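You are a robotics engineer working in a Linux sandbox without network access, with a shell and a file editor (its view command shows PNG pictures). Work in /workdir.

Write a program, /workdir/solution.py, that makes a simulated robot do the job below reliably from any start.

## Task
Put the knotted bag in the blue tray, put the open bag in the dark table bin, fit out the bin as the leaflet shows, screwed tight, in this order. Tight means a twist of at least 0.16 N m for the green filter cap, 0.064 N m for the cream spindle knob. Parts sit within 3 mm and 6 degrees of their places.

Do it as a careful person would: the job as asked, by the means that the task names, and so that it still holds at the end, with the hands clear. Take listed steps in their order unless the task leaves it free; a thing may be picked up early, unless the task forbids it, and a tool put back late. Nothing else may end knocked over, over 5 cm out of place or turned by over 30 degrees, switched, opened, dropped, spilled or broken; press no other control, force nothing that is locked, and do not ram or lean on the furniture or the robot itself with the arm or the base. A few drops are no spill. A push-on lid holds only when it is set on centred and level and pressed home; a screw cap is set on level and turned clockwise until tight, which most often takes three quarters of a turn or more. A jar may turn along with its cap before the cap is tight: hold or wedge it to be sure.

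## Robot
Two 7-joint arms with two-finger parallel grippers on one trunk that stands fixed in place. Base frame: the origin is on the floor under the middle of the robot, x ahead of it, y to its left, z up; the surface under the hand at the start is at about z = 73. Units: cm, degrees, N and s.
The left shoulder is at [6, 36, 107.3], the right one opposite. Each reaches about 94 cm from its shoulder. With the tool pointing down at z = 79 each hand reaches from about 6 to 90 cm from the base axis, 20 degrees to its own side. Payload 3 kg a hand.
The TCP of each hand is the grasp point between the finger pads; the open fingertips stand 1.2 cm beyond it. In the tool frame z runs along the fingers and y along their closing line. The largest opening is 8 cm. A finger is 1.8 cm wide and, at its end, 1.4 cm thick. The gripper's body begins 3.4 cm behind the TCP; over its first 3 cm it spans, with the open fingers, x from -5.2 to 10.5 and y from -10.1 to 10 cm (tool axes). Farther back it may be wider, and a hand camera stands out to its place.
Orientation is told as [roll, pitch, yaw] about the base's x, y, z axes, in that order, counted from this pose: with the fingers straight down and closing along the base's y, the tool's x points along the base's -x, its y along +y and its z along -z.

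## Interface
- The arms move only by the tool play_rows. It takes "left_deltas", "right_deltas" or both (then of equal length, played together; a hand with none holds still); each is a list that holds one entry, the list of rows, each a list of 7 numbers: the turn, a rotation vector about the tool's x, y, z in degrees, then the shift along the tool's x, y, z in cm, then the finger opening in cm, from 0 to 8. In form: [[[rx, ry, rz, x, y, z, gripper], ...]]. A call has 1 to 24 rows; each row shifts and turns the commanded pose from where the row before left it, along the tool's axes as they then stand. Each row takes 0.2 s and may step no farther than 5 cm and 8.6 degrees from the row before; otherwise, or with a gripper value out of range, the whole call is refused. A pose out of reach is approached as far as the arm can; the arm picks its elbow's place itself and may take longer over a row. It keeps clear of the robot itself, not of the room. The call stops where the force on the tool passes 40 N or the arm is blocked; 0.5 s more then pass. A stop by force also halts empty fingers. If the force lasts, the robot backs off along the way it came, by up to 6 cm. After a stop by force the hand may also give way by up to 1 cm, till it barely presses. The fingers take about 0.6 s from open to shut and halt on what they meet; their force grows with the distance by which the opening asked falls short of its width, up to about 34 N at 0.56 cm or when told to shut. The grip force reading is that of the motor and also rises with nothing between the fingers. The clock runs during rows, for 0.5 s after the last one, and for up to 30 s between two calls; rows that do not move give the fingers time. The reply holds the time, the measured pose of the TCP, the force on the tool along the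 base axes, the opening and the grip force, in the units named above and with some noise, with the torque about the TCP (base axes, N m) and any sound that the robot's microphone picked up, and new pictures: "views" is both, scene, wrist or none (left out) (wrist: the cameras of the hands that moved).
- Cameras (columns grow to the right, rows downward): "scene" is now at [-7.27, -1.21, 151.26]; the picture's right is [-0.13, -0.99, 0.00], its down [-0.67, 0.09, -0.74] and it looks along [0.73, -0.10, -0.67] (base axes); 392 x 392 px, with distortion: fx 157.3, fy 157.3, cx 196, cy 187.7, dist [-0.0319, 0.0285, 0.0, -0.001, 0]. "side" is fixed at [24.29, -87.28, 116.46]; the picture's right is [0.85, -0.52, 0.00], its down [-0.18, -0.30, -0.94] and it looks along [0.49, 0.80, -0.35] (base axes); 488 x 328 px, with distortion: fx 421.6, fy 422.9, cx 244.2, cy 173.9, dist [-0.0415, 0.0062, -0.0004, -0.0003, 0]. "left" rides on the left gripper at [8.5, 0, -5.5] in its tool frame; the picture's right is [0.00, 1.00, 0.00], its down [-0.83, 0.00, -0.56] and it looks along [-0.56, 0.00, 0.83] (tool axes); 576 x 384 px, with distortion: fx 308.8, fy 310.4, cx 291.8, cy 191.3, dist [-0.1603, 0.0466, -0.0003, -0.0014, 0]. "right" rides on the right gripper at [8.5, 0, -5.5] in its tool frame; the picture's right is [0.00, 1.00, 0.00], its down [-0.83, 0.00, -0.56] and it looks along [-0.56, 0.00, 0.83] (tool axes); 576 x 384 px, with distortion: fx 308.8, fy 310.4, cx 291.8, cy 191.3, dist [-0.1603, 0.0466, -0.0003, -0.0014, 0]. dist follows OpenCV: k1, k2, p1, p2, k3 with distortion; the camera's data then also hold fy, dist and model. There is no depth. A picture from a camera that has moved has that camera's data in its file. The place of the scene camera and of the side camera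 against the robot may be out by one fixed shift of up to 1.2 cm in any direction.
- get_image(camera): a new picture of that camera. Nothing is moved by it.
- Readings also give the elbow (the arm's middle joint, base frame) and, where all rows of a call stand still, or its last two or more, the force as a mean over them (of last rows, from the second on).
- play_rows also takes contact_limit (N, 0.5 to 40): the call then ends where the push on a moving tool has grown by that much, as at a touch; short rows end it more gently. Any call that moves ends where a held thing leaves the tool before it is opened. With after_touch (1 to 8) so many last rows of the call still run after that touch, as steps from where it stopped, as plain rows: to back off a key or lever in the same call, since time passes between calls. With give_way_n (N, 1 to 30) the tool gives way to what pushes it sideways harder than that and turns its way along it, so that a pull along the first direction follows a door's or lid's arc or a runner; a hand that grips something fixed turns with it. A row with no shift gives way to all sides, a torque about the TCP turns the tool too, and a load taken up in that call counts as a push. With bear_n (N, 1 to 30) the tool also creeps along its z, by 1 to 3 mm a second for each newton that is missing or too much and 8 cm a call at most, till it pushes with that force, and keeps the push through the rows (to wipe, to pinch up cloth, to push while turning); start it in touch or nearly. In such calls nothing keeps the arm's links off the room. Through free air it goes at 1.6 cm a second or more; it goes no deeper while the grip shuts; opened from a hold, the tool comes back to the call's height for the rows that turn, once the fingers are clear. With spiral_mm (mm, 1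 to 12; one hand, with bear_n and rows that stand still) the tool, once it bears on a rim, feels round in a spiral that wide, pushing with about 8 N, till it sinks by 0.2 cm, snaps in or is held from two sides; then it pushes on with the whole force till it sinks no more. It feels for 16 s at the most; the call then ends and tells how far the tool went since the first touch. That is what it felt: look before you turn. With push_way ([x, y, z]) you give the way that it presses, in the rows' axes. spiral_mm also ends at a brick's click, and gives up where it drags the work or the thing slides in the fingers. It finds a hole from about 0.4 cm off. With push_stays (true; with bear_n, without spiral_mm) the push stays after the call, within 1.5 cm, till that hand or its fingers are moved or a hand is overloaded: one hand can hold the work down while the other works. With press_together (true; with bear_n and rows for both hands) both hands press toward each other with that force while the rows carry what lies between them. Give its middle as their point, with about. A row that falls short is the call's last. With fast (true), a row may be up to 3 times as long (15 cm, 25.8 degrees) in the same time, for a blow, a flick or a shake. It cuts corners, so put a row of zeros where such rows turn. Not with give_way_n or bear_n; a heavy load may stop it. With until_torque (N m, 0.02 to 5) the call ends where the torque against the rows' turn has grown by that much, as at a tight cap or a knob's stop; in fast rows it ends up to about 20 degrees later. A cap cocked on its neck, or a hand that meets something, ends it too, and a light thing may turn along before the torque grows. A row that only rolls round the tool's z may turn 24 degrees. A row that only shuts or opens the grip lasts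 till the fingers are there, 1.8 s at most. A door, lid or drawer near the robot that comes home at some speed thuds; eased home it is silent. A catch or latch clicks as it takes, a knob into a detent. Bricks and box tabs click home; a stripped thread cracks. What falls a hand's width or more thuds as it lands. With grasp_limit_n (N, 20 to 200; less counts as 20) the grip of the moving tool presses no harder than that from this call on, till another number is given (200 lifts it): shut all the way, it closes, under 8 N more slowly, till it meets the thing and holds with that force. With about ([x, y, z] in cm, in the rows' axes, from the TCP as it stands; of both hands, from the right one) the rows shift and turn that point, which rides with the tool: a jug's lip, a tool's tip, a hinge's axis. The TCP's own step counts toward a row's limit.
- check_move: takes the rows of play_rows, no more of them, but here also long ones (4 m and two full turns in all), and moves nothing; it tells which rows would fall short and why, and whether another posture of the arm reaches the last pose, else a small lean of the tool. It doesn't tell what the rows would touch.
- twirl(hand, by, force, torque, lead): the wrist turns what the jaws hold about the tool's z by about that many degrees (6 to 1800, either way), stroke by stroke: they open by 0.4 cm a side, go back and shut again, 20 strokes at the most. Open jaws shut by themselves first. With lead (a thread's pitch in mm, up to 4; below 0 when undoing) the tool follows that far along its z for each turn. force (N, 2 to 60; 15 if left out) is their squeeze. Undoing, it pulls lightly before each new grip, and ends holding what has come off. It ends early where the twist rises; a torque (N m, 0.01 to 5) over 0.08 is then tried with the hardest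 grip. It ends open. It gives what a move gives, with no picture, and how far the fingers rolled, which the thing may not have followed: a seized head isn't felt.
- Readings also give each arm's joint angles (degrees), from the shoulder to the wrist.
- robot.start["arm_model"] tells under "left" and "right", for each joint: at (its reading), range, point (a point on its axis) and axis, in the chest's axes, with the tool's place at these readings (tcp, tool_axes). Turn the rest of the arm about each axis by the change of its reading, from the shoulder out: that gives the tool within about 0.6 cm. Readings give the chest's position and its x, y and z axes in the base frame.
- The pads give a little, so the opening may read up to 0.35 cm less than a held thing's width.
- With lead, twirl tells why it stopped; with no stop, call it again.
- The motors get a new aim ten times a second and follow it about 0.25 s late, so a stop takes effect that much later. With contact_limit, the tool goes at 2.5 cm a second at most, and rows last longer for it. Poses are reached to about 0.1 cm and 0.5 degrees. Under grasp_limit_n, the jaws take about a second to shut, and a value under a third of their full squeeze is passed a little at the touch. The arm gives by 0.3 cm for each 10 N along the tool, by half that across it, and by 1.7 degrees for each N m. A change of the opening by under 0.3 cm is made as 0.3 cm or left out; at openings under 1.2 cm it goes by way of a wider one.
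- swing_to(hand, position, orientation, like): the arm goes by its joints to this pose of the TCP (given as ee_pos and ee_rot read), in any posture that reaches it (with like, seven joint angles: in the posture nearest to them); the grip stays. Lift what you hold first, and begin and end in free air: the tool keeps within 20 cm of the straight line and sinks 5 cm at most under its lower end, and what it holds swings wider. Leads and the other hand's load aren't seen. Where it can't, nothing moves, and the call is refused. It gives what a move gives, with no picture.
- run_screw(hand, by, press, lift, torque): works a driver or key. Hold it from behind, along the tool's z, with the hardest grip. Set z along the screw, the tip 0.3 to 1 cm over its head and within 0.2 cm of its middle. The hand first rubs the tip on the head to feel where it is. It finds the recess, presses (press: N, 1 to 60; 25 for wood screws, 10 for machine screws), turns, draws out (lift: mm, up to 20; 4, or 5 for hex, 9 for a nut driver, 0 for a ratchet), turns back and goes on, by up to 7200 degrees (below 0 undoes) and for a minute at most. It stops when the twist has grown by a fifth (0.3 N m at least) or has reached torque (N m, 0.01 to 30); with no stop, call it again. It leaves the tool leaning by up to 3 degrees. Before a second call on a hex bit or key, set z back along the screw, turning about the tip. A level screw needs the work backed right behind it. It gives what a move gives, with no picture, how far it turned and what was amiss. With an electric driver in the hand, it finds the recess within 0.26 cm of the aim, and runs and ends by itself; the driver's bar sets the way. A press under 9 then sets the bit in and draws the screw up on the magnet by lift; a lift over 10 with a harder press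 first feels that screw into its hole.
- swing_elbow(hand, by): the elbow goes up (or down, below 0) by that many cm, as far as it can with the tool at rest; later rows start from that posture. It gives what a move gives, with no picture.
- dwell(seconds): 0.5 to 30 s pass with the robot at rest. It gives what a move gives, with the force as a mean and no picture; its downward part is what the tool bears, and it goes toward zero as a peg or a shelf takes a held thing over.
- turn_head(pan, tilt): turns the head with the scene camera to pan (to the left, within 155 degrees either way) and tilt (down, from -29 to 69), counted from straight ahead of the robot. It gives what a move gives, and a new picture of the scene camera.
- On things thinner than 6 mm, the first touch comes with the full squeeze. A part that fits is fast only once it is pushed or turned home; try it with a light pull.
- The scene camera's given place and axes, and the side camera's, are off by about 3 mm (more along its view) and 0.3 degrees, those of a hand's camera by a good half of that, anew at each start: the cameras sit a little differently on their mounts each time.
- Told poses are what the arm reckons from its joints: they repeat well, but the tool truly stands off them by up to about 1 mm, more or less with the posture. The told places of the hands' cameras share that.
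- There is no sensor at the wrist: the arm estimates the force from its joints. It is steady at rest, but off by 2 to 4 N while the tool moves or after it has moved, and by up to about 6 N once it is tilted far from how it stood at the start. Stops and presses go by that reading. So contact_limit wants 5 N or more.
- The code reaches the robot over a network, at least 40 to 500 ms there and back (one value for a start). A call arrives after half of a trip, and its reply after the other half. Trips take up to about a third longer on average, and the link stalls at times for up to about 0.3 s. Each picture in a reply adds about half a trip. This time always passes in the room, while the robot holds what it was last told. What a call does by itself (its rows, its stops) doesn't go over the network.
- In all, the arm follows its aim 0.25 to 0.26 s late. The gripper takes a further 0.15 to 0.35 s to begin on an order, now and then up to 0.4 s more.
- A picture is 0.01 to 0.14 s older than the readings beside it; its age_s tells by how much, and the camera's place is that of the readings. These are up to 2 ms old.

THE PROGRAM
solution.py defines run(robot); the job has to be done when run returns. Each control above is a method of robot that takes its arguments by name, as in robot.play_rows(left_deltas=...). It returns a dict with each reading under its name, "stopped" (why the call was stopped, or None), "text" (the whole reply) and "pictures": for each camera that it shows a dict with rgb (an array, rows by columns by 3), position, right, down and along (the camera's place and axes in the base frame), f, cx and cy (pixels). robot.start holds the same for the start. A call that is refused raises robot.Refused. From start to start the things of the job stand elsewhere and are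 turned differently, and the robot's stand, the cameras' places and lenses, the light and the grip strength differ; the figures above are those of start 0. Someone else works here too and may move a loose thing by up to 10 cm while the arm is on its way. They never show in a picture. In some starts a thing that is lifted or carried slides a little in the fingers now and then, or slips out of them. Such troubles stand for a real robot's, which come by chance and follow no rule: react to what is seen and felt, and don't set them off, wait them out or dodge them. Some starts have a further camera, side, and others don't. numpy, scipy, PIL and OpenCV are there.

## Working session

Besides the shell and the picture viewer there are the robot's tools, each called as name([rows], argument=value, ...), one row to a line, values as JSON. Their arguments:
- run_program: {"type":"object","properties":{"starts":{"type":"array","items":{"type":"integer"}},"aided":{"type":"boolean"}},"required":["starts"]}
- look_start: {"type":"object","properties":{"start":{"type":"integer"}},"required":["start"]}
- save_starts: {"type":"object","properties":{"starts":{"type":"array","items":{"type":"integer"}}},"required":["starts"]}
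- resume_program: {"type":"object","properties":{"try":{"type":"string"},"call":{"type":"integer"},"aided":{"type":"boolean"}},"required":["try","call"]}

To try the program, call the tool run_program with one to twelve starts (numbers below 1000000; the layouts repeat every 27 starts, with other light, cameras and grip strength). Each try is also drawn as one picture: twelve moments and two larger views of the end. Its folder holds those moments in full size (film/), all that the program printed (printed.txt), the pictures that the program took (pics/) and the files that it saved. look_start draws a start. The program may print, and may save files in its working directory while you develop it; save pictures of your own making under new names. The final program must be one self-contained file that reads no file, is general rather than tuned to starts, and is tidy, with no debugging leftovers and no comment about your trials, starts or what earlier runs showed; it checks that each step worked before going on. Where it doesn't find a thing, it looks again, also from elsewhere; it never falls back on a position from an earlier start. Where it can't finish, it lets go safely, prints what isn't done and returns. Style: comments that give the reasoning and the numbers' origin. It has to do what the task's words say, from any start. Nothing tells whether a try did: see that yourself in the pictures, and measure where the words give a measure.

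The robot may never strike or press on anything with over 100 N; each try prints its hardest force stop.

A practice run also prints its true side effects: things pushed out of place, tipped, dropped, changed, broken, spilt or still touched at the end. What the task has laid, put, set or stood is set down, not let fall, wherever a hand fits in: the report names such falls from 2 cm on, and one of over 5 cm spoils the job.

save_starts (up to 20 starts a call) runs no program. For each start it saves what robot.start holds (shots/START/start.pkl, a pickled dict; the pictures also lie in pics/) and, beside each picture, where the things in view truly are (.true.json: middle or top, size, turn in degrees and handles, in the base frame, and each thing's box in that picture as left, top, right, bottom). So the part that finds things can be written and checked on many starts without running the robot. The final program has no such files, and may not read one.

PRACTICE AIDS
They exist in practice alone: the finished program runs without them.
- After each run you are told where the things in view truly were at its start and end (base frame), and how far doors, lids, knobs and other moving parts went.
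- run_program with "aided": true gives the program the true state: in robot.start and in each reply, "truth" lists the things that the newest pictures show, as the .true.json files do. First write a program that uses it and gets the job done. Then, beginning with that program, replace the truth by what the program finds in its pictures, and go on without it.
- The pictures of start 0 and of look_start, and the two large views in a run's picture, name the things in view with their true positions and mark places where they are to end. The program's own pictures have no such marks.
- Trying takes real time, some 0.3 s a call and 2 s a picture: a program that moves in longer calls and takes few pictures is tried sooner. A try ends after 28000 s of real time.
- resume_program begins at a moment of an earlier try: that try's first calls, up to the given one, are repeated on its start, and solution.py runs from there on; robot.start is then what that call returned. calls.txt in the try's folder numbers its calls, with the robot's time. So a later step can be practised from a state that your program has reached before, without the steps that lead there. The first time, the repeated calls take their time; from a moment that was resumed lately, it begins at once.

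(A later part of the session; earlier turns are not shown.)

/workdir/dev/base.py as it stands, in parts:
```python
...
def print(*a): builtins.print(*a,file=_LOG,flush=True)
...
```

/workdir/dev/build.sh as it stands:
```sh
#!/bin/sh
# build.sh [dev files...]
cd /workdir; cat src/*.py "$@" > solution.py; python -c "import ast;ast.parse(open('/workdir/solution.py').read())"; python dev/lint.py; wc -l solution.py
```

```bash
cd /workdir
cat > solution.py <<'EOF'
def run(robot):
    print(robot.start["text"])
EOF
python - <<'EOF'
import numpy as np
for s in (355,373):
    t=[float(l.split()[1]) for l in open(f'/workdir/runs/046_start{s}/calls.txt')]
    d=np.diff([0]+t)
    print(s, len(t), t[-1])
    print(' '.join(f"{i+1}:{x:.1f}" for i,x in enumerate(d) if x>3.0))
EOF
ls runs/046_start373/pics | tr '\n' ' '; echo; ls runs/046_start355/pics | tr '\n' ' '
```

```text
355 637 1239.3
11:11.7 18:5.5 23:5.1 30:3.2 34:3.7 38:5.1 44:4.1 46:4.9 50:5.5 62:3.3 64:3.9 69:4.0 84:4.5 85:3.1 87:4.6 91:5.6 107:6.2 110:4.4 116:5.7 123:3.1 127:4.9 129:5.3 131:4.9 133:5.3 135:4.9 137:5.7 139:4.9 141:5.6 167:3.6 169:3.2 173:5.7 180:5.4 181:3.1 189:3.2 193:5.3 198:5.5 205:3.6 207:4.5 211:5.7 238:3.4 251:3.1 285:3.1 307:3.7 330:3.7 381:3.4 401:6.2 402:3.5 404:4.5 411:4.3 425:3.1 431:3.3 433:3.1 514:3.4 596:4.2 603:5.7 626:5.4 631:3.4 637:3.8
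373 590 1197.7
11:11.8 18:5.5 22:4.9 29:3.2 34:3.6 38:5.1 44:4.5 46:4.9 50:5.1 63:4.4 65:4.0 69:3.9 84:4.4 85:5.1 87:4.5 92:5.7 105:4.2 107:4.3 111:5.7 121:4.8 123:5.7 125:4.9 127:5.3 129:4.9 131:5.4 133:4.9 135:5.5 157:3.9 159:3.1 163:5.6 173:5.4 174:3.2 182:3.1 187:5.4 192:5.4 193:3.1 201:4.4 205:5.6 228:3.8 253:3.1 256:3.3 267:3.3 329:3.8 335:3.6 356:3.3 357:3.6 376:3.8 378:4.5 382:5.6 410:3.1 421:3.4 442:3.4 449:3.1 472:3.1 474:3.1 477:3.2 480:3.1 498:3.2 503:3.1 507:3.1 512:3.2 513:3.2 518:3.4 550:3.4 556:5.7 575:5.2 584:3.3 590:3.7
000_left.json 000_left.png 000_right.json 000_right.png 000_scene.json 000_scene.png 000_side.json 000_side.png 002_left.json 002_left.png 004_right.json 004_right.png 006_left.json 006_left.png 007_right.json 007_right.png 010_left.json 010_left.png 012_right.json 012_right.png 016_left.json 016_left.png 019_left.json 019_left.png 025_left.json 025_left.png 027_left.json 027_left.png 033_left.json 033_left.png 036_left.json 036_left.png 039_left.json 039_left.png 045_left.json 045_left.png 048_left.json 048_left.png 056_left.json 056_left.png 059_left.json 059_left.png 062_left.json 062_left.png 067_left.json 067_left.png 070_left.json 070_left.png 081_left.json 081_left.png 084_left.json 084_left.png 086_left.json 086_left.png 091_left.json 091_left.png 094_left.json 094_left.png 106_left.json 106_left.png 110_right.json 110_right.png 113_right.json 113_right.png 120_right.json 120_right.png 122_right.json 122_right.png 131_right.json 131_right.png 133_right.json 133_right.png 136_right.json 136_right.png 142_right.json 142_right.png 144_right.json 144_right.png 190_right.json 190_right.png 193_right.json 193_right.png 195_right.json 195_right.png 200_right.json 200_right.png 203_right.json 203_right.png 216_right.json 216_right.png 218_right.json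 218_right.png 220_right.json 220_right.png 226_right.json 226_right.png 228_right.json 228_right.png 236_right.json 236_right.png 239_right.json 239_right.png 241_right.json 241_right.png 246_right.json 246_right.png 249_right.json 249_right.png 280_right.json 280_right.png 307_right.json 307_right.png 335_right.json 335_right.png 362_right.json 362_right.png 404_right.json 404_right.png 426_right.json 426_right.png 428_right.json 428_right.png 430_right.json 430_right.png 435_right.json 435_right.png 437_right.json 437_right.png 470_right.json 470_right.png 497_right.json 497_right.png 523_right.json 523_right.png 549_right.json 549_right.png 576_right.json 576_right.png 607_right.json 607_right.png 609_right.json 609_right.png 611_right.json 611_right.png 616_right.json 616_right.png 619_right.json 619_right.png 627_right.json 627_right.png 629_right.json 629_right.png 631_right.json 631_right.png 635_right.json 635_right.png 637_right.json 637_right.png 648_right.json 648_right.png 
000_left.json 000_left.png 000_right.json 000_right.png 000_scene.json 000_scene.png 000_side.json 000_side.png 002_right.json 002_right.png 005_left.json 005_left.png 006_left.json 006_left.png 007_right.json 007_right.png 011_left.json 011_left.png 012_right.json 012_right.png 016_left.json 016_left.png 019_left.json 019_left.png 026_left.json 026_left.png 028_left.json 028_left.png 035_left.json 035_left.png 038_left.json 038_left.png 041_left.json 041_left.png 046_left.json 046_left.png 048_left.json 048_left.png 056_left.json 056_left.png 059_left.json 059_left.png 062_left.json 062_left.png 069_left.json 069_left.png 071_left.json 071_left.png 080_left.json 080_left.png 082_left.json 082_left.png 085_left.json 085_left.png 091_left.json 091_left.png 094_left.json 094_left.png 106_left.json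 106_left.png 110_right.json 110_right.png 112_right.json 112_right.png 119_right.json 119_right.png 121_right.json 121_right.png 133_right.json 133_right.png 137_right.json 137_right.png 139_right.json 139_right.png 147_right.json 147_right.png 150_right.json 150_right.png 201_right.json 201_right.png 203_right.json 203_right.png 206_right.json 206_right.png 211_right.json 211_right.png 214_right.json 214_right.png 223_right.json 223_right.png 226_right.json 226_right.png 228_right.json 228_right.png 232_right.json 232_right.png 234_right.json 234_right.png 243_right.json 243_right.png 245_right.json 245_right.png 248_right.json 248_right.png 253_right.json 253_right.png 255_right.json 255_right.png 288_right.json 288_right.png 314_right.json 314_right.png 341_right.json 341_right.png 368_right.json 368_right.png 411_right.json 411_right.png 451_right.json 451_right.png 455_right.json 455_right.png 457_right.json 457_right.png 464_right.json 464_right.png 466_right.json 466_right.png 499_right.json 499_right.png 525_right.json 525_right.png 551_right.json 551_right.png 578_right.json 578_right.png 603_right.json 603_right.png 654_right.json 654_right.png 656_right.json 656_right.png 658_right.json 658_right.png 664_right.json 664_right.png 666_right.json 666_right.png 677_right.json 677_right.png 679_right.json 679_right.png 681_right.json 681_right.png 687_right.json 687_right.png 689_right.json 689_right.png 696_right.json 696_right.png 
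```

resume_program(try="046_start373", call=156)

```text
start 373: the program ran to its end; ended at 315 s after 0 calls; force stops 1, the hardest at 63 N; side effects: none; picture: runs/047_start373/film.png
truly, at the start (base frame, cm): knotted bag middle [73.1, 3.5, 83.8], turned -90.0 degrees; carry tray top [65.6, 32.2, 74.3], turned -90.0 degrees; open bag middle [65.6, 18.0, 78.6]; green rim ring middle [83.1, 34.7, 75.0], turned 124.0 degrees; cream bin lid middle [85.1, 16.3, 75.7], turned -90.0 degrees; charcoal filter middle [57.2, -41.3, 75.0], turned 27.0 degrees; small bag roll middle [65.2, -20.8, 77.0], turned 55.0 degrees; small bag roll middle [72.4, -29.8, 77.0], turned 139.0 degrees; round wooden brush middle [64.1, -40.4, 77.7], turned -166.0 degrees; small scent bottle middle [74.6, -36.0, 78.8], turned -90.0 degrees; green filter cap middle [62.6, -28.0, 75.2], turned -90.0 degrees; cream spindle knob middle [57.4, -18.6, 74.8], turned -20.0 degrees; cream spindle knob middle [75.6, -41.6, 74.8], turned 96.0 degrees; blue tray middle [65.6, 32.2, 75.6], turned -90.0 degrees; dark table bin middle [73.1, -2.0, 81.2], turned -90.0 degrees; beige work board middle [74.1, -1.5, 73.4], turned -90.0 degrees
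truly, at the end (base frame, cm): knotted bag middle [65.6, 32.2, 82.6], turned -90.0 degrees; carry tray top [65.6, 32.2, 74.3], turned -90.0 degrees; open bag middle [72.6, 2.5, 80.2]; green rim ring middle [73.3, 3.5, 88.8], turned 104.0 degrees; cream bin lid middle [73.4, 3.5, 91.0], turned -149.0 degrees; charcoal filter middle [73.3, 3.5, 92.9], turned -80.0 degrees; small bag roll middle [65.2, -20.8, 77.0], turned 55.0 degrees; small bag roll middle [72.4, -29.8, 77.0], turned 139.0 degrees; round wooden brush middle [64.1, -40.4, 77.7], turned -166.0 degrees; small scent bottle middle [74.6, -36.0, 78.8], turned -90.0 degrees; green filter cap middle [73.4, 3.5, 93.1], turned 26.0 degrees; cream spindle knob middle [57.4, -18.6, 74.8], turned -20.0 degrees; dark table bin middle [73.2, -2.0, 81.2], turned -90.0 degrees; beige work board middle [74.1, -1.5, 73.4], turned -90.0 degrees; blue tray middle [65.6, 32.2, 75.6], turned -90.0 degrees; leaflet middle [107.7, -13.0, 86.3], turned -92.0 degrees
clock: 314.7
left_ee_pos: [45.05, 46.94, 105.14]
left_ee_rot: [0.1, 0.2, 0.0]
left_ft_force: [0.0, 1.4, 1.8]
left_mean force: [-0.01, 1.4, 1.93]
left_wrist_torque: [-0.17, -0.15, -0.09]
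left_gripper_width: 8.0
left_grip_force: 0.0
left_joint angles: [-28.2, -24.0, 12.1, 145.9, 5.6, 57.8, -20.1]
left_elbow: [2.01, 31.9, 139.52]
right_ee_pos: [73.29, 3.48, 100.32]
right_ee_rot: [-0.2, -9.6, 77.4]
right_ft_force: [0.5, 0.4, 0.9]
right_mean force: [0.57, 0.33, 0.89]
right_wrist_torque: [-0.1, 0.03, 0.02]
right_gripper_width: 7.96
right_grip_force: 0.1
right_joint angles: [25.7, 44.1, 5.0, 64.8, 3.9, 64.7, -49.7]
right_elbow: [30.8, -23.29, 124.29]
right joints allow a turn about the tool's z of: [180.0, -170.0]
chest position: [-0.02, -0.0, 107.31]
chest axes: [[1.0, 0.0, 0.0], [0.0, 1.0, 0.0], [0.0, 0.0, 1.0]]
head pan, tilt: [-4.1, 46.9]
stops so far: 1, the hardest at 63 N
```

resume_program(try="046_start373", call=151)

```text
start 373: the program ran to its end; ended at 308 s after 0 calls; force stops 1, the hardest at 63 N; side effects: none; picture: runs/048_start373/film.png
truly, at the start (base frame, cm): knotted bag middle [73.1, 3.5, 83.8], turned -90.0 degrees; carry tray top [65.6, 32.2, 74.3], turned -90.0 degrees; open bag middle [65.6, 18.0, 78.6]; green rim ring middle [83.1, 34.7, 75.0], turned 124.0 degrees; cream bin lid middle [85.1, 16.3, 75.7], turned -90.0 degrees; charcoal filter middle [57.2, -41.3, 75.0], turned 27.0 degrees; small bag roll middle [65.2, -20.8, 77.0], turned 55.0 degrees; small bag roll middle [72.4, -29.8, 77.0], turned 139.0 degrees; round wooden brush middle [64.1, -40.4, 77.7], turned -166.0 degrees; small scent bottle middle [74.6, -36.0, 78.8], turned -90.0 degrees; green filter cap middle [62.6, -28.0, 75.2], turned -90.0 degrees; cream spindle knob middle [57.4, -18.6, 74.8], turned -20.0 degrees; cream spindle knob middle [75.6, -41.6, 74.8], turned 96.0 degrees; blue tray middle [65.6, 32.2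, 75.6], turned -90.0 degrees; dark table bin middle [73.1, -2.0, 81.2], turned -90.0 degrees; beige work board middle [74.1, -1.5, 73.4], turned -90.0 degrees
truly, at the end (base frame, cm): knotted bag middle [65.6, 32.2, 82.6], turned -90.0 degrees; carry tray top [65.6, 32.2, 74.3], turned -90.0 degrees; open bag middle [72.6, 2.5, 80.2]; green rim ring middle [73.3, 3.5, 88.8], turned 104.0 degrees; cream bin lid middle [73.4, 3.5, 91.0], turned -149.0 degrees; charcoal filter middle [73.3, 3.5, 92.9], turned -80.0 degrees; small bag roll middle [65.2, -20.8, 77.0], turned 55.0 degrees; small bag roll middle [72.4, -29.8, 77.0], turned 139.0 degrees; round wooden brush middle [64.1, -40.4, 77.7], turned -166.0 degrees; small scent bottle middle [74.6, -36.0, 78.8], turned -90.0 degrees; green filter cap middle [73.4, 3.5, 93.1], turned 26.0 degrees; cream spindle knob middle [57.4, -18.6, 74.8], turned -20.0 degrees; dark table bin middle [73.2, -2.0, 81.2], turned -90.0 degrees; beige work board middle [74.1, -1.5, 73.4], turned -90.0 degrees; blue tray middle [65.6, 32.2, 75.6], turned -90.0 degrees; leaflet middle [107.7, -13.0, 86.3], turned -92.0 degrees
clock: 308.3
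left_ee_pos: [45.04, 46.94, 105.14]
left_ee_rot: [0.1, 0.2, 0.0]
left_ft_force: [0.0, 1.4, 1.9]
left_mean force: [0.04, 1.37, 1.9]
left_wrist_torque: [-0.18, -0.15, -0.09]
left_gripper_width: 8.0
left_grip_force: 0.0
left_joint angles: [-28.2, -24.0, 12.1, 145.9, 5.6, 57.8, -20.1]
left_elbow: [2.01, 31.9, 139.52]
right_ee_pos: [73.35, 3.55, 93.72]
right_ee_rot: [-0.4, -10.0, 77.9]
right_ft_force: [-0.3, -0.3, 1.6]
right_mean force: [-0.16, -0.25, 1.91]
right_wrist_torque: [-0.06, -0.09, -0.13]
right_gripper_width: 5.46
right_grip_force: 0.1
right_joint angles: [25.8, 47.2, 4.8, 69.2, 4.5, 56.8, -51.2]
right_elbow: [31.6, -22.79, 122.69]
right joints allow a turn about the tool's z of: [180.0, -170.0]
chest position: [-0.02, -0.0, 107.31]
chest axes: [[1.0, 0.0, 0.0], [0.0, 1.0, 0.0], [0.0, 0.0, 1.0]]
head pan, tilt: [-4.1, 46.9]
stops so far: 1, the hardest at 63 N
```

```bash
cd /workdir && python - <<'EOF'
import numpy as np
for s,n in ((355,163),(373,157)):
    t=[float(l.split()[1]) for l in open(f'/workdir/runs/046_start{s}/calls.txt')]
    d=np.diff([0]+t)
    print(s, ' '.join(f"{i+1}:{x:.1f}" for i,x in enumerate(d[:n])))
EOF
awk '/STEP filter cap/,/STEP bag roll/' runs/045_start324/log.txt | grep -v "  fit " | cut -c1-190 | tail -52
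```

```text
355 1:2.0 2:1.7 3:1.4 4:0.9 5:1.1 6:1.0 7:1.6 8:1.5 9:0.9 10:1.0 11:11.7 12:2.6 13:0.8 14:2.8 15:0.9 16:3.0 17:1.3 18:5.5 19:0.9 20:0.9 21:2.5 22:0.9 23:5.1 24:1.5 25:1.5 26:1.6 27:1.0 28:2.9 29:0.9 30:3.2 31:0.9 32:2.3 33:1.3 34:3.7 35:0.9 36:2.6 37:0.9 38:5.1 39:2.5 40:1.3 41:1.5 42:1.2 43:0.9 44:4.1 45:1.0 46:4.9 47:0.8 48:3.0 49:1.8 50:5.5 51:1.1 52:0.9 53:2.6 54:0.9 55:1.4 56:2.4 57:1.7 58:1.1 59:1.5 60:1.6 61:1.0 62:3.3 63:1.0 64:3.9 65:0.9 66:2.1 67:0.9 68:1.3 69:4.0 70:0.9 71:3.0 72:0.9 73:1.2 74:0.9 75:0.9 76:0.9 77:0.9 78:2.3 79:1.6 80:1.3 81:1.5 82:1.6 83:0.9 84:4.5 85:3.1 86:0.9 87:4.6 88:0.9 89:2.0 90:1.3 91:5.6 92:1.1 93:0.9 94:2.7 95:0.9 96:1.2 97:1.0 98:0.9 99:0.9 100:0.9 101:2.2 102:1.7 103:1.1 104:1.5 105:1.6 106:0.9 107:6.2 108:2.5 109:0.9 110:4.4 111:0.9 112:2.2 113:0.9 114:1.0 115:2.0 116:5.7 117:1.5 118:0.9 119:2.9 120:0.9 121:1.2 122:0.9 123:3.1 124:1.6 125:1.4 126:1.8 127:4.9 128:1.1 129:5.3 130:1.8 131:4.9 132:1.1 133:5.3 134:2.0 135:4.9 136:1.1 137:5.7 138:1.8 139:4.9 140:1.1 141:5.6 142:1.0 143:0.9 144:0.9 145:0.9 146:0.9 147:0.9 148:1.9 149:1.8 150:1.5 151:0.9 152:0.9 153:0.9 154:0.9 155:0.9 156:1.1 157:1.7 158:1.4 159:2.9 160:1.1 161:0.9 162:1.9 163:1.1
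373 1:1.6 2:0.9 3:2.2 4:0.9 5:1.0 6:0.9 7:1.6 8:1.5 9:0.8 10:1.0 11:11.8 12:2.5 13:0.9 14:2.7 15:0.8 16:3.0 17:1.4 18:5.5 19:1.0 20:2.4 21:1.0 22:4.9 23:1.6 24:1.5 25:1.6 26:0.8 27:2.7 28:0.8 29:3.2 30:0.9 31:2.3 32:0.8 33:1.3 34:3.6 35:0.9 36:2.5 37:0.9 38:5.1 39:2.6 40:1.1 41:1.5 42:1.0 43:0.9 44:4.5 45:0.8 46:4.9 47:0.9 48:2.8 49:2.0 50:5.1 51:0.8 52:2.6 53:0.9 54:1.3 55:0.8 56:0.9 57:2.4 58:1.7 59:1.3 60:1.4 61:1.7 62:0.9 63:4.4 64:0.8 65:4.0 66:0.9 67:2.2 68:1.9 69:3.9 70:0.9 71:2.9 72:0.8 73:1.1 74:0.9 75:0.9 76:0.8 77:1.0 78:2.2 79:1.6 80:1.3 81:1.4 82:1.1 83:0.8 84:4.4 85:5.1 86:0.9 87:4.5 88:0.9 89:1.9 90:0.8 91:1.8 92:5.7 93:2.4 94:0.9 95:2.5 96:0.9 97:1.3 98:0.8 99:2.5 100:1.6 101:1.0 102:1.5 103:1.1 104:0.8 105:4.2 106:0.9 107:4.3 108:0.8 109:2.2 110:1.3 111:5.7 112:1.6 113:0.9 114:2.9 115:0.8 116:1.2 117:3.0 118:1.7 119:1.5 120:1.8 121:4.8 122:1.1 123:5.7 124:1.6 125:4.9 126:1.1 127:5.3 128:1.7 129:4.9 130:1.1 131:5.4 132:1.8 133:4.9 134:1.1 135:5.5 136:0.9 137:0.9 138:0.9 139:0.8 140:0.9 141:0.8 142:1.9 143:2.2 144:1.4 145:0.9 146:0.9 147:0.9 148:0.9 149:0.8 150:1.1 151:1.7 152:1.5 153:1.0 154:1.5 155:1.5 156:0.9 157:3.9
[111 217s]   held filter cap d [ 0.   -0.   -0.06] tilt 0.0
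[112 220s]     . r 10 [73.26 -6.54 97.04] [  0.   -9.9 139.9] F [-0.5  1.6 -1.3] T [-0.12, -0.23, 0.27] w 4.86 contact=8.0
[113 221s]     . r 1 [73.25 -6.53 97.06] [  0.   -9.9 140. ] F [-0.5  1.7 -1.1] T [-0.13, -0.23, 0.28] w 4.86 views=wrist
[113 221s]   held filter cap d [ 0.01 -0.   -0.  ] tilt 0.0
[114 222s]     . r 1 [73.2  -6.49 96.19] [ -0.3  -9.5 140. ] F [ 0.   1.6 -1.3] T [-0.07, -0.18, 0.2] w 4.86
[115 225s]     . r 12 [73.26 -6.55 94.13] [  0.   -9.8 140. ] F [0.1 2.9 0.5] T [-0.37, -0.13, 0.11] w 4.86 contact=6.0 TOUCH
[116 226s]     . r 6 [73.25 -6.55 94.13] [  0.   -9.7 139.9] F [ 0.4  3.  -1.3] T [-0.38, -0.08, 0.09] w 4.86 contact=12.0 TOUCH
[116 226s]   inserted filter cap off [ 0.03 -0.04  0.08] feels 2
[116 226s]  screw filter cap
[117 228s]     . r 2 [73.26 -6.57 94.13] [ -0.3  -9.9 142.3] F [-0.9  2.1 -1.1] T [-0.2, -0.2, 0.15] w 5.94
[118 229s]     . r 1 [73.29 -6.59 94.12] [ -0.3  -9.9 142.3] F [-1.7  2.  -0.6] T [-0.23, -0.3, 0.11] w 4.82 grasp_l=200
[119 234s]     . r 21 [73.32 -6.49 93.97] [ -0.1 -10.7   2.6] F [-9.3 -4.6 24.9] T [0.05, -0.24, 0.03] w 4.82 bear_n=25.0
[120 235s]     . r 2 [73.3  -6.47 93.98] [ -0.1 -10.7   2.6] F [-3.7 -0.1  6.8] T [0.11, -0.41, -0.07] w 4.82
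[121 240s]     . r 20 [73.28 -6.63 93.62] [  1.  -10.6 142.3] F [ 0.2  1.  -0.3] T [-0.02, -0.03, -0.09] w 5.94
[122 242s]     . r 1 [73.3  -6.61 93.56] [  0.9 -10.4 142.3] F [-0.7  1.7 -1.1] T [-0.13, -0.18, -0.01] w 4.9 grasp_l=200
[123 247s]     . r 21 [73.3  -6.47 93.38] [  0.9 -11.3   2.3] F [-9.3 -4.2 23.3] T [-0.1, -0.27, -0.06] w 4.9 bear_n=25.0
[124 248s]     . r 2 [73.28 -6.45 93.38] [  0.8 -11.    2.4] F [-3.7  0.6  7.9] T [-0.14, -0.44, -0.12] w 4.9
[125 254s]     . r 20 [73.35 -6.73 93.45] [  0.3 -10.7 142.3] F [-0.1  2.2 -1.2] T [-0.23, -0.29, 0.01] w 5.9
[126 256s]     . r 1 [73.35 -6.74 93.43] [  0.2 -10.7 142.2] F [-1.3  2.1 -1.6] T [-0.21, -0.47, -0.03] w 4.75 grasp_l=200
[127 260s]     . r 21 [73.23 -6.51 93.25] [  0.3 -11.7   2.4] F [-8.1 -5.1 24.1] T [0.18, -0.31, -0.02] w 4.75 bear_n=25.0
[128 261s]     . r 2 [73.22 -6.48 93.26] [  0.4 -11.5   2.4] F [-1.   1.4  6.4] T [-0.04, -0.49, -0.08] w 4.75
[129 267s]     . r 20 [73.23 -6.7  93.26] [  0.6 -10.7 142.7] F [-0.9  0.7 -1.5] T [-0.21, -0.27, 0.2] w 5.94
[130 268s]     . r 1 [73.19 -6.65 93.25] [  0.6 -10.6 142.3] F [-0.6  0.3 -1.6] T [-0.01, -0.15, 0.17] w 4.86 grasp_l=200
[131 273s]     . r 21 [73.41 -6.31 93.08] [  0.2 -11.5   3.7] F [-6.7 -1.3 23.4] T [-0.33, -0.33, 0.36] w 4.86 bear_n=25.0
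[132 274s]     . r 2 [73.42 -6.36 93.08] [  0.2 -11.3   2.9] F [-1.1  2.3  5.6] T [-0.16, -0.27, 0.07] w 4.86
[133 280s]     . r 20 [73.15 -6.68 93.24] [  0.1 -10.7 142.2] F [-0.5  3.  -0.6] T [-0.28, -0.11, 0.0] w 5.87
[134 280s]     . r 1 [73.14 -6.66 93.19] [  0.1 -10.7 137. ] F [-0.4  1.9 -2.1] T [-0.18, -0.06, 0.11] w 5.87
[135 281s]     . r 1 [73.17 -6.71 93.17] [  0.1 -10.7 132. ] F [-1.   1.  -1.7] T [0.02, -0.12, 0.0] w 5.87
[136 282s]     . r 1 [73.16 -6.57 93.24] [  0.1 -10.7 127. ] F [-0.7  1.3 -1.8] T [0.04, -0.08, -0.02] w 5.87
[137 283s]     . r 1 [73.14 -6.62 93.21] [  0.2 -10.7 122.1] F [-0.2  0.9 -1.5] T [0.06, -0.13, 0.02] w 5.87
[138 284s]     . r 1 [73.13 -6.65 93.19] [  0.2 -10.8 117.1] F [-0.7  0.8  0.2] T [-0.01, -0.15, -0.06] w 5.87
[139 284s]     . r 1 [73.13 -6.58 93.27] [  0.3 -10.8 112.2] F [-0.6  1.7 -0.6] T [-0.13, -0.12, -0.05] w 5.87
[139 284s]   torques filter cap 560.0 [np.float64(0.11), np.float64(0.0), np.float64(-0.02), np.float64(0.02), np.float64(-0.06), np.float64(-0.05)]
[140 286s]     . r 6 [73.28 -6.66 93.73] [ -0.2  -9.9 142.6] F [-0.8  0.8 -0.4] T [-0.11, -0.08, -0.06] w 5.87
[141 288s]     . r 1 [73.27 -6.61 93.72] [  0.1  -9.9 142.5] F [ 0.2  0.9 -1.3] T [-0.1, 0.03, -0.01] w 4.82 grasp_l=200
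[142 289s]     . r 4 [73.43 -6.47 93.69] [ -0.1  -9.5 138.5] F [-1.7  1.5 22.8] T [-0.23, 0.26, 0.48] w 4.82 bear_n=25.0
[143 290s]     . r 1 [73.46 -6.51 93.69] [  0.   -9.4 133.2] F [-2.4  2.5 24. ] T [-0.53, 0.17, 0.56] w 4.82 bear_n=25.0
[144 291s]     . r 1 [73.46 -6.52 93.69] [  0.   -9.6 128.2] F [-3.   3.3 23.9] T [-0.79, 0.28, 0.45] w 4.82 bear_n=25.0
[145 292s]     . r 1 [73.48 -6.52 93.69] [  0.   -9.5 123.3] F [-3.3  2.6 25. ] T [-0.65, 0.29, 0.58] w 4.82 bear_n=25.0
[146 292s]     . r 1 [73.48 -6.54 93.72] [  0.   -9.5 118.4] F [-4.   1.4 25.9] T [-0.62, 0.24, 0.57] w 4.82 bear_n=25.0
[147 293s]     . r 1 [73.47 -6.54 93.72] [  0.   -9.5 113.2] F [-1.6  3.9 23.8] T [-0.42, 0.37, 0.59] w 4.82 bear_n=25.0
[148 294s]     . r 2 [73.42 -6.62 93.7 ] [  0.1  -9.5 112.5] F [0.  4.  6.5] T [-0.26, 0.03, 0.18] w 4.82
[148 294s]   torques filter cap 560.0 [np.float64(0.48), np.float64(0.56), np.float64(0.45), np.float64(0.58), np.float64(0.57), np.float64(0.59)]
[148 294s]  leave 
[149 296s]     . r 1 [73.41 -6.64 93.71] [  0.1  -9.5 112.5] F [-1.   2.7 -1.9] T [-0.23, -0.08, 0.09] w 5.44 grasp_l=200
[150 298s]     . r 4 [73.31 -6.73 92.38] [  0.1  -9.5 112.5] F [-0.2  2.2 -0.3] T [-0.29, -0.01, 0.03] w 5.44 contact=12.0
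[150 298s]  leave 
[151 299s]     . r 1 [73.32 -6.66 92.37] [ -0.1 -10.  112.5] F [-0.7  2.  -0.2] T [-0.26, -0.07, 0.02] w 6.44 grasp_l=200
[152 300s]     . r 4 [73.32 -6.72 96.34] [ -0.1 -10.  112.5] F [-0.7  2.3 -1.7] T [-0.21, -0.13, -0.26] w 6.44
[153 301s]     . r 2 [ 73.3   -6.73 100.37] [ -0.1  -9.9 112.5] F [-0.5  1.8 -0.4] T [-0.27, -0.06, -0.21] w 7.99
[154 302s]     . r 1 [ 73.3   -6.72 100.36] [ -0.1 -10.  112.5] F [-0.5  1.6 -0.4] T [-0.24, -0.06, -0.22] w 7.99 views=wrist
[154 302s] STEP bag roll
```

resume_program(try="046_start373", call=104)

```text
start 373: the program ran to its end; ended at 205 s after 0 calls; force stops 0; side effects: none; picture: runs/049_start373/film.png
truly, at the start (base frame, cm): knotted bag middle [73.1, 3.5, 83.8], turned -90.0 degrees; carry tray top [65.6, 32.2, 74.3], turned -90.0 degrees; open bag middle [65.6, 18.0, 78.6]; green rim ring middle [83.1, 34.7, 75.0], turned 124.0 degrees; cream bin lid middle [85.1, 16.3, 75.7], turned -90.0 degrees; charcoal filter middle [57.2, -41.3, 75.0], turned 27.0 degrees; small bag roll middle [65.2, -20.8, 77.0], turned 55.0 degrees; small bag roll middle [72.4, -29.8, 77.0], turned 139.0 degrees; round wooden brush middle [64.1, -40.4, 77.7], turned -166.0 degrees; small scent bottle middle [74.6, -36.0, 78.8], turned -90.0 degrees; green filter cap middle [62.6, -28.0, 75.2], turned -90.0 degrees; cream spindle knob middle [57.4, -18.6, 74.8], turned -20.0 degrees; cream spindle knob middle [75.6, -41.6, 74.8], turned 96.0 degrees; blue tray middle [65.6, 32.2, 75.6], turned -90.0 degrees; dark table bin middle [73.1, -2.0, 81.2], turned -90.0 degrees; beige work board middle [74.1, -1.5, 73.4], turned -90.0 degrees
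truly, at the end (base frame, cm): knotted bag middle [65.6, 32.2, 82.6], turned -90.0 degrees; carry tray top [65.6, 32.2, 74.3], turned -90.0 degrees; open bag middle [72.5, 2.5, 80.2]; green rim ring middle [73.2, 3.5, 88.8], turned 126.0 degrees; cream bin lid middle [73.3, 3.5, 91.0], turned -100.0 degrees; charcoal filter middle [73.3, 3.6, 92.9], turned -32.0 degrees; small bag roll middle [65.2, -20.8, 77.0], turned 55.0 degrees; small bag roll middle [72.4, -29.8, 77.0], turned 139.0 degrees; round wooden brush middle [64.1, -40.4, 77.7], turned -166.0 degrees; small scent bottle middle [74.6, -36.0, 78.8], turned -90.0 degrees; green filter cap middle [62.6, -28.0, 75.2], turned -90.0 degrees; cream spindle knob middle [57.4, -18.6, 74.8], turned -20.0 degrees; dark table bin middle [73.1, -2.0, 81.2], turned -90.0 degrees; beige work board middle [74.1, -1.5, 73.4], turned -90.0 degrees; blue tray middle [65.6, 32.2, 75.6], turned -90.0 degrees; leaflet middle [107.7, -13.0, 86.3], turned -92.0 degrees
clock: 204.7
left_ee_pos: [45.05, 46.94, 105.14]
left_ee_rot: [0.1, 0.2, 0.0]
left_ft_force: [-0.7, 1.1, -0.4]
left_mean force: [-0.73, 1.1, -0.36]
left_wrist_torque: [-0.04, -0.25, -0.05]
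left_gripper_width: 8.0
left_grip_force: 0.0
left_joint angles: [-28.4, -24.0, 12.2, 145.9, 5.6, 57.8, -20.2]
left_elbow: [2.01, 31.9, 139.52]
right_ee_pos: [73.27, 3.54, 102.06]
right_ee_rot: [-0.2, -10.2, 95.2]
right_ft_force: [0.5, 1.3, 1.2]
right_mean force: [0.53, 1.25, 1.27]
right_wrist_torque: [-0.1, 0.12, -0.07]
right_gripper_width: 7.99
right_grip_force: 0.1
right_joint angles: [31.4, 46.0, -5.3, 58.3, 13.7, 72.1, -71.1]
right_elbow: [30.7, -21.79, 123.29]
right joints allow a turn about the tool's z of: [200.0, -150.0]
chest position: [-0.02, -0.0, 107.31]
chest axes: [[1.0, 0.0, 0.0], [0.0, 1.0, 0.0], [0.0, 0.0, 1.0]]
head pan, tilt: [-4.1, 46.9]
```

resume_program(try="046_start373", call=120)

```text
start 373: the program ran to its end; ended at 240 s after 0 calls; force stops 1, the hardest at 63 N; side effects: bin vent is still touched; picture: runs/050_start373/film.png
truly, at the start (base frame, cm): knotted bag middle [73.1, 3.5, 83.8], turned -90.0 degrees; carry tray top [65.6, 32.2, 74.3], turned -90.0 degrees; open bag middle [65.6, 18.0, 78.6]; green rim ring middle [83.1, 34.7, 75.0], turned 124.0 degrees; cream bin lid middle [85.1, 16.3, 75.7], turned -90.0 degrees; charcoal filter middle [57.2, -41.3, 75.0], turned 27.0 degrees; small bag roll middle [65.2, -20.8, 77.0], turned 55.0 degrees; small bag roll middle [72.4, -29.8, 77.0], turned 139.0 degrees; round wooden brush middle [64.1, -40.4, 77.7], turned -166.0 degrees; small scent bottle middle [74.6, -36.0, 78.8], turned -90.0 degrees; green filter cap middle [62.6, -28.0, 75.2], turned -90.0 degrees; cream spindle knob middle [57.4, -18.6, 74.8], turned -20.0 degrees; cream spindle knob middle [75.6, -41.6, 74.8], turned 96.0 degrees; blue tray middle [65.6, 32.2, 75.6], turned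 -90.0 degrees; dark table bin middle [73.1, -2.0, 81.2], turned -90.0 degrees; beige work board middle [74.1, -1.5, 73.4], turned -90.0 degrees
truly, at the end (base frame, cm): knotted bag middle [65.6, 32.2, 82.6], turned -90.0 degrees; carry tray top [65.6, 32.2, 74.3], turned -90.0 degrees; green rim ring middle [73.2, 3.5, 88.8], turned 126.0 degrees; cream bin lid middle [73.3, 3.6, 91.0], turned -100.0 degrees; small bag roll middle [65.2, -20.8, 77.0], turned 55.0 degrees; small bag roll middle [72.4, -29.8, 77.0], turned 139.0 degrees; round wooden brush middle [64.1, -40.4, 77.7], turned -166.0 degrees; small scent bottle middle [74.6, -36.0, 78.8], turned -90.0 degrees; green filter cap middle [73.3, 3.6, 93.6], turned -105.0 degrees; cream spindle knob middle [57.4, -18.6, 74.8], turned -20.0 degrees; dark table bin middle [73.1, -2.0, 81.2], turned -90.0 degrees; beige work board middle [74.1, -1.5, 73.4], turned -90.0 degrees; blue tray middle [65.6, 32.2, 75.6], turned -90.0 degrees; leaflet middle [107.7, -13.0, 86.3], turned -92.0 degrees
clock: 239.5
left_ee_pos: [45.04, 46.94, 105.14]
left_ee_rot: [0.1, 0.2, 0.0]
left_ft_force: [-0.3, 1.1, 1.6]
left_mean force: [-0.33, 1.1, 1.64]
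left_wrist_torque: [-0.13, -0.13, 0.01]
left_gripper_width: 8.0
left_grip_force: 0.0
left_joint angles: [-28.3, -24.0, 12.2, 145.9, 5.6, 57.8, -20.2]
left_elbow: [2.01, 31.9, 139.52]
right_ee_pos: [73.27, 3.51, 94.15]
right_ee_rot: [0.3, -10.0, 107.4]
right_ft_force: [1.0, 0.6, 0.9]
right_mean force: [0.9, 0.53, 0.93]
right_wrist_torque: [-0.12, 0.07, 0.0]
right_gripper_width: 4.82
right_grip_force: 41.7
right_joint angles: [30.1, 51.3, -3.1, 59.9, 13.4, 67.8, -84.3]
right_elbow: [32.0, -21.39, 120.59]
right joints allow a turn about the tool's z of: [210.0, -130.0]
chest position: [-0.02, -0.0, 107.31]
chest axes: [[1.0, 0.0, 0.0], [0.0, 1.0, 0.0], [0.0, 0.0, 1.0]]
head pan, tilt: [-4.1, 46.9]
stops so far: 1, the hardest at 63 N
```

resume_program(try="046_start373", call=117)

```text
start 373: the program ran to its end; ended at 235 s after 0 calls; force stops 1, the hardest at 63 N; side effects: bin vent is still touched; picture: runs/051_start373/film.png
truly, at the start (base frame, cm): knotted bag middle [73.1, 3.5, 83.8], turned -90.0 degrees; carry tray top [65.6, 32.2, 74.3], turned -90.0 degrees; open bag middle [65.6, 18.0, 78.6]; green rim ring middle [83.1, 34.7, 75.0], turned 124.0 degrees; cream bin lid middle [85.1, 16.3, 75.7], turned -90.0 degrees; charcoal filter middle [57.2, -41.3, 75.0], turned 27.0 degrees; small bag roll middle [65.2, -20.8, 77.0], turned 55.0 degrees; small bag roll middle [72.4, -29.8, 77.0], turned 139.0 degrees; round wooden brush middle [64.1, -40.4, 77.7], turned -166.0 degrees; small scent bottle middle [74.6, -36.0, 78.8], turned -90.0 degrees; green filter cap middle [62.6, -28.0, 75.2], turned -90.0 degrees; cream spindle knob middle [57.4, -18.6, 74.8], turned -20.0 degrees; cream spindle knob middle [75.6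, -41.6, 74.8], turned 96.0 degrees; blue tray middle [65.6, 32.2, 75.6], turned -90.0 degrees; dark table bin middle [73.1, -2.0, 81.2], turned -90.0 degrees; beige work board middle [74.1, -1.5, 73.4], turned -90.0 degrees
truly, at the end (base frame, cm): knotted bag middle [65.6, 32.2, 82.6], turned -90.0 degrees; carry tray top [65.6, 32.2, 74.3], turned -90.0 degrees; green rim ring middle [73.2, 3.5, 88.8], turned 126.0 degrees; cream bin lid middle [73.3, 3.6, 91.0], turned -100.0 degrees; small bag roll middle [65.2, -20.8, 77.0], turned 55.0 degrees; small bag roll middle [72.4, -29.8, 77.0], turned 139.0 degrees; round wooden brush middle [64.1, -40.4, 77.7], turned -166.0 degrees; small scent bottle middle [74.6, -36.0, 78.8], turned -90.0 degrees; green filter cap middle [73.3, 3.6, 93.6], turned -105.0 degrees; cream spindle knob middle [57.4, -18.6, 74.8], turned -20.0 degrees; dark table bin middle [73.1, -2.0, 81.2], turned -90.0 degrees; beige work board middle [74.1, -1.5, 73.4], turned -90.0 degrees; blue tray middle [65.6, 32.2, 75.6], turned -90.0 degrees; leaflet middle [107.7, -13.0, 86.3], turned -92.0 degrees
clock: 234.5
left_ee_pos: [45.04, 46.94, 105.14]
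left_ee_rot: [0.1, 0.2, 0.0]
left_ft_force: [0.0, 0.8, 0.8]
left_wrist_torque: [-0.03, -0.06, 0.01]
left_gripper_width: 8.0
left_grip_force: 0.1
left_joint angles: [-28.3, -24.0, 12.2, 145.9, 5.6, 57.8, -20.2]
left_elbow: [2.01, 31.9, 139.5]
right_ee_pos: [73.26, 3.59, 94.14]
right_ee_rot: [-0.3, -9.8, 104.9]
right_ft_force: [-0.3, 0.0, 2.1]
right_wrist_torque: [-0.16, 0.04, 0.18]
right_gripper_width: 4.86
right_grip_force: 42.2
right_joint angles: [30.9, 50.5, -4.0, 61.7, 13.8, 65.9, -81.9]
right_elbow: [31.69, -21.3, 120.99]
right joints allow a turn about the tool's z of: [210.0, -140.0]
chest position: [-0.02, -0.0, 107.31]
chest axes: [[1.0, 0.0, 0.0], [0.0, 1.0, 0.0], [0.0, 0.0, 1.0]]
head pan, tilt: [-4.1, 46.9]
stops so far: 1, the hardest at 63 N
stopped in row 12 (right hand): the force on the tool changed by as much as was asked; the commanded pose now lies on the row's line, as far along as the tool got
```

resume_program(try="046_start373", call=116)

```text
start 373: the program ran to its end; ended at 232 s after 0 calls; force stops 1, the hardest at 63 N; side effects: bin vent is still touched; picture: runs/052_start373/film.png
truly, at the start (base frame, cm): knotted bag middle [73.1, 3.5, 83.8], turned -90.0 degrees; carry tray top [65.6, 32.2, 74.3], turned -90.0 degrees; open bag middle [65.6, 18.0, 78.6]; green rim ring middle [83.1, 34.7, 75.0], turned 124.0 degrees; cream bin lid middle [85.1, 16.3, 75.7], turned -90.0 degrees; charcoal filter middle [57.2, -41.3, 75.0], turned 27.0 degrees; small bag roll middle [65.2, -20.8, 77.0], turned 55.0 degrees; small bag roll middle [72.4, -29.8, 77.0], turned 139.0 degrees; round wooden brush middle [64.1, -40.4, 77.7], turned -166.0 degrees; small scent bottle middle [74.6, -36.0, 78.8], turned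 -90.0 degrees; green filter cap middle [62.6, -28.0, 75.2], turned -90.0 degrees; cream spindle knob middle [57.4, -18.6, 74.8], turned -20.0 degrees; cream spindle knob middle [75.6, -41.6, 74.8], turned 96.0 degrees; blue tray middle [65.6, 32.2, 75.6], turned -90.0 degrees; dark table bin middle [73.1, -2.0, 81.2], turned -90.0 degrees; beige work board middle [74.1, -1.5, 73.4], turned -90.0 degrees
truly, at the end (base frame, cm): knotted bag middle [65.6, 32.2, 82.6], turned -90.0 degrees; carry tray top [65.6, 32.2, 74.3], turned -90.0 degrees; green rim ring middle [73.2, 3.5, 88.8], turned 126.0 degrees; cream bin lid middle [73.3, 3.5, 91.0], turned -100.0 degrees; charcoal filter middle [73.3, 3.6, 92.9], turned -32.0 degrees; small bag roll middle [65.2, -20.8, 77.0], turned 55.0 degrees; small bag roll middle [72.4, -29.8, 77.0], turned 139.0 degrees; round wooden brush middle [64.1, -40.4, 77.7], turned -166.0 degrees; small scent bottle middle [74.6, -36.0, 78.8], turned -90.0 degrees; green filter cap middle [73.3, 3.6, 95.7], turned -105.0 degrees; cream spindle knob middle [57.4, -18.6, 74.8], turned -20.0 degrees; dark table bin middle [73.1, -2.0, 81.2], turned -90.0 degrees; beige work board middle [74.1, -1.5, 73.4], turned -90.0 degrees; blue tray middle [65.6, 32.2, 75.6], turned -90.0 degrees; leaflet middle [107.7, -13.0, 86.3], turned -92.0 degrees
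clock: 231.5
left_ee_pos: [45.04, 46.94, 105.14]
left_ee_rot: [0.1, 0.2, 0.0]
left_ft_force: [1.7, 0.6, 1.3]
left_wrist_torque: [-0.04, 0.08, 0.0]
left_gripper_width: 8.0
left_grip_force: 0.1
left_joint angles: [-28.3, -24.0, 12.2, 145.9, 5.6, 57.8, -20.2]
left_elbow: [2.01, 31.9, 139.5]
right_ee_pos: [73.24, 3.57, 96.13]
right_ee_rot: [0.1, -9.8, 104.8]
right_ft_force: [1.3, -0.5, 0.1]
right_wrist_torque: [0.07, 0.18, 0.18]
right_gripper_width: 4.86
right_grip_force: 42.2
right_joint angles: [30.9, 49.9, -4.3, 59.7, 13.8, 68.9, -81.5]
right_elbow: [31.59, -21.4, 121.39]
right joints allow a turn about the tool's z of: [210.0, -140.0]
chest position: [-0.03, -0.0, 107.31]
chest axes: [[1.0, 0.0, 0.0001], [0.0, 1.0, 0.0], [-0.0001, 0.0, 1.0]]
head pan, tilt: [-4.1, 46.9]
stops so far: 1, the hardest at 63 N
```

resume_program(try="046_start373", call=110)

```text
start 373: the program ran to its end; ended at 219 s after 0 calls; force stops 1, the hardest at 63 N; side effects: bin vent is still touched; picture: runs/053_start373/film.png
truly, at the start (base frame, cm): knotted bag middle [73.1, 3.5, 83.8], turned -90.0 degrees; carry tray top [65.6, 32.2, 74.3], turned -90.0 degrees; open bag middle [65.6, 18.0, 78.6]; green rim ring middle [83.1, 34.7, 75.0], turned 124.0 degrees; cream bin lid middle [85.1, 16.3, 75.7], turned -90.0 degrees; charcoal filter middle [57.2, -41.3, 75.0], turned 27.0 degrees; small bag roll middle [65.2, -20.8, 77.0], turned 55.0 degrees; small bag roll middle [72.4, -29.8, 77.0], turned 139.0 degrees; round wooden brush middle [64.1, -40.4, 77.7], turned -166.0 degrees; small scent bottle middle [74.6, -36.0, 78.8], turned -90.0 degrees; green filter cap middle [62.6, -28.0, 75.2], turned -90.0 degrees; cream spindle knob middle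 [57.4, -18.6, 74.8], turned -20.0 degrees; cream spindle knob middle [75.6, -41.6, 74.8], turned 96.0 degrees; blue tray middle [65.6, 32.2, 75.6], turned -90.0 degrees; dark table bin middle [73.1, -2.0, 81.2], turned -90.0 degrees; beige work board middle [74.1, -1.5, 73.4], turned -90.0 degrees
truly, at the end (base frame, cm): knotted bag middle [65.6, 32.2, 82.6], turned -90.0 degrees; carry tray top [65.6, 32.2, 74.3], turned -90.0 degrees; green rim ring middle [73.2, 3.5, 88.8], turned 126.0 degrees; cream bin lid middle [73.3, 3.5, 91.0], turned -100.0 degrees; charcoal filter middle [73.3, 3.6, 92.9], turned -32.0 degrees; small bag roll middle [65.2, -20.8, 77.0], turned 55.0 degrees; small bag roll middle [72.4, -29.8, 77.0], turned 139.0 degrees; round wooden brush middle [64.1, -40.4, 77.7], turned -166.0 degrees; small scent bottle middle [74.6, -36.0, 78.8], turned -90.0 degrees; green filter cap middle [62.6, -28.0, 75.3], turned -90.0 degrees; cream spindle knob middle [57.4, -18.6, 74.8], turned -20.0 degrees; dark table bin middle [73.1, -2.0, 81.2], turned -90.0 degrees; beige work board middle [74.1, -1.5, 73.4], turned -90.0 degrees; blue tray middle [65.6, 32.2, 75.6], turned -90.0 degrees
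clock: 218.4
left_ee_pos: [45.04, 46.95, 105.14]
left_ee_rot: [0.1, 0.2, 0.0]
left_ft_force: [0.4, 0.5, 0.2]
left_mean force: [-0.88, -0.43, 0.92]
left_wrist_torque: [-0.01, -0.09, 0.16]
left_gripper_width: 8.0
left_grip_force: 0.0
left_joint angles: [-28.4, -24.0, 12.2, 145.9, 5.6, 57.8, -20.2]
left_elbow: [2.01, 31.9, 139.52]
right_ee_pos: [62.55, -27.97, 75.76]
right_ee_rot: [-0.1, -9.9, 120.4]
right_ft_force: [-1.0, 0.4, 1.7]
right_mean force: [0.02, -0.17, 3.02]
right_wrist_torque: [-0.04, -0.02, 0.03]
right_gripper_width: 4.87
right_grip_force: 41.5
right_joint angles: [11.5, 36.8, -4.2, 116.5, 22.3, 32.5, -131.9]
right_elbow: [31.1, -31.49, 127.69]
right joints allow a turn about the tool's z of: [270.0, -130.0]
chest position: [-0.02, -0.0, 107.31]
chest axes: [[1.0, 0.0, 0.0], [0.0, 1.0, 0.0], [0.0, 0.0, 1.0]]
head pan, tilt: [-4.1, 46.9]
stops so far: 1, the hardest at 63 N
stopped in row 1 (right hand): the force on the tool passed its limit at 63 N (the readings are from after the stop); the commanded pose is now the measured one
```

```bash
cd /workdir
for r in 019_start0 023_start102; do echo == $r; grep -B3 "passed its limit" runs/$r/log.txt | cut -c1-260 | tail -9; done
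python - <<'EOF'
import re,glob,numpy as np,collections
D=collections.defaultdict(list)
for d in sorted(glob.glob('/workdir/runs/045_*')):
    t=[0]+[float(l.split()[1]) for l in open(d+'/calls.txt')]
    step=None; lastw={}; first=True
    for l in open(d+'/log.txt'):
        if 'STEP' in l: step=l.split('STEP ')[1].strip(); first=True
        m=re.match(r'\[(\d+) \d+s\]     \. (\w) .* w ([\d.]+)',l)
        if m:
            n,h,w=int(m[1]),m[2],float(m[3])
            if 'grasp_l' in l and w<lastw.get(h,0)-.1:
                if first: D[step].append((round(t[n]-t[n-1],1),round(lastw[h]-w,1)))
                first=False
            lastw[h]=w
for k,v in D.items(): print(k,sorted(x[0] for x in v),'travel',sorted(set(x[1] for x in v)))
EOF
ls -d runs/*/log.txt | wc -l
```

```text
== 019_start0
[443 806s]     . r 20 [ 69.62 -15.5   90.68] [ -1.  -25.4 110.5] F [ 0.7  2.6 12.2] T [0.14, -0.2, 0.02] w 2.69
[444 807s]     . r 1 [ 69.62 -15.49  90.68] [ -0.9 -25.  110.5] F [-3.1  1.4 22.1] T [0.37, -0.4, -0.01] w 2.69
[445 808s]     . r 1 [ 69.56 -15.66  90.62] [ -0.8 -25.  110.7] F [-4.8 -2.5 32.4] T [0.53, -0.7, 0.15] w 2.69
[446 809s]     . r 1 [ 69.65 -16.45  89.77] [  0.2 -24.9 109.1] F [ 1.  -0.9  2.3] T [0.0, -0.06, 0.06] w 2.69 stops so far: 1, the hardest at 40 N stopped in row 1 (right hand): the force on the tool passed its limit at 40 N (the readings are from after the s
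== 023_start102
[54 142s]     . l 1 [69.5   8.43 90.68] [-0.1  0.3 35.3] F [ 0.5 -0.5  0. ] T [0.04, 0.08, 0.08] w 1.38
[55 144s]     . l 8 [69.51  8.43 89.45] [-0.7  0.2 35.2] F [ 1.3 -0.3  0. ] T [0.09, 0.14, 0.06] w 1.38 contact=6.0 TOUCH
[56 146s] SLIDE rim ring [ 0.49 -0.11 -1.08] pitch 0.7 tilt 10 at [72.8  3.1 90.1] Fz -1.3
[56 146s]     . l 6 [69.63  8.49 89.55] [-1.6  0.7 34.9] F [ 1.   0.5 -1.3] T [-0.01, 0.14, 0.06] w 0.0 contact=22.0 stopped in row 3 (left hand): the force on the tool passed its limit at 65 N (the readings are from after the stop); the commanded pose is now 
knotted bag [1.4, 1.5, 1.6, 1.7, 1.7, 1.7, 1.7, 1.9, 1.9, 2.0, 2.1, 2.2] travel [3.8, 3.9, 4.0, 4.1, 4.2, 4.3]
open bag [1.1, 1.2, 1.2, 1.2, 1.3, 1.3, 1.4, 1.4, 1.5, 1.5, 1.5, 1.7] travel [3.1, 3.2]
rim ring [1.2, 1.2, 1.5, 1.6, 1.6, 1.7, 1.7, 1.7, 1.9, 2.1, 2.1, 2.3] travel [3.0, 3.1, 3.2]
lid [1.4, 1.4, 1.7, 1.7, 1.7, 1.7, 1.8, 1.8, 1.9, 2.0, 2.0, 2.2] travel [2.8, 2.9]
filter [1.5, 1.6, 1.7, 1.7, 1.7, 1.9, 1.9, 1.9, 2.0, 2.0, 2.0, 2.1] travel [2.9]
filter cap [1.6, 1.7, 1.8, 1.9, 1.9, 1.9, 1.9, 2.0, 2.1, 2.2, 2.2, 2.2] travel [3.0, 3.1, 3.2]
bag roll [1.2, 1.4, 1.4, 1.5, 1.6, 1.6, 1.7, 1.7, 1.7, 1.7, 1.7, 1.7, 1.8, 1.9, 1.9, 1.9, 1.9, 1.9, 2.0, 2.0, 2.1, 2.2, 2.3, 2.3, 2.3] travel [1.6, 2.8, 2.9, 3.0, 3.1]
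spindle knob [1.2, 1.3, 1.4, 1.4, 1.5, 1.7, 1.7, 1.7, 1.7, 1.7, 1.7, 1.7, 1.7, 1.7, 1.9, 2.0, 2.0, 2.0, 2.1, 2.1, 2.2, 2.2, 2.3, 2.6] travel [1.5, 1.6, 2.3, 2.8, 2.9, 3.0]
brush [1.1, 1.5, 1.6, 1.6, 1.6, 1.7, 1.7, 1.7, 1.7, 2.0, 2.0, 2.1] travel [2.9]
scent bottle [1.2, 1.4, 1.4, 1.7, 1.7, 1.7, 1.7, 1.7, 1.8, 1.8, 1.9, 2.0, 2.0, 2.1] travel [2.8, 2.9, 3.0]
121
```

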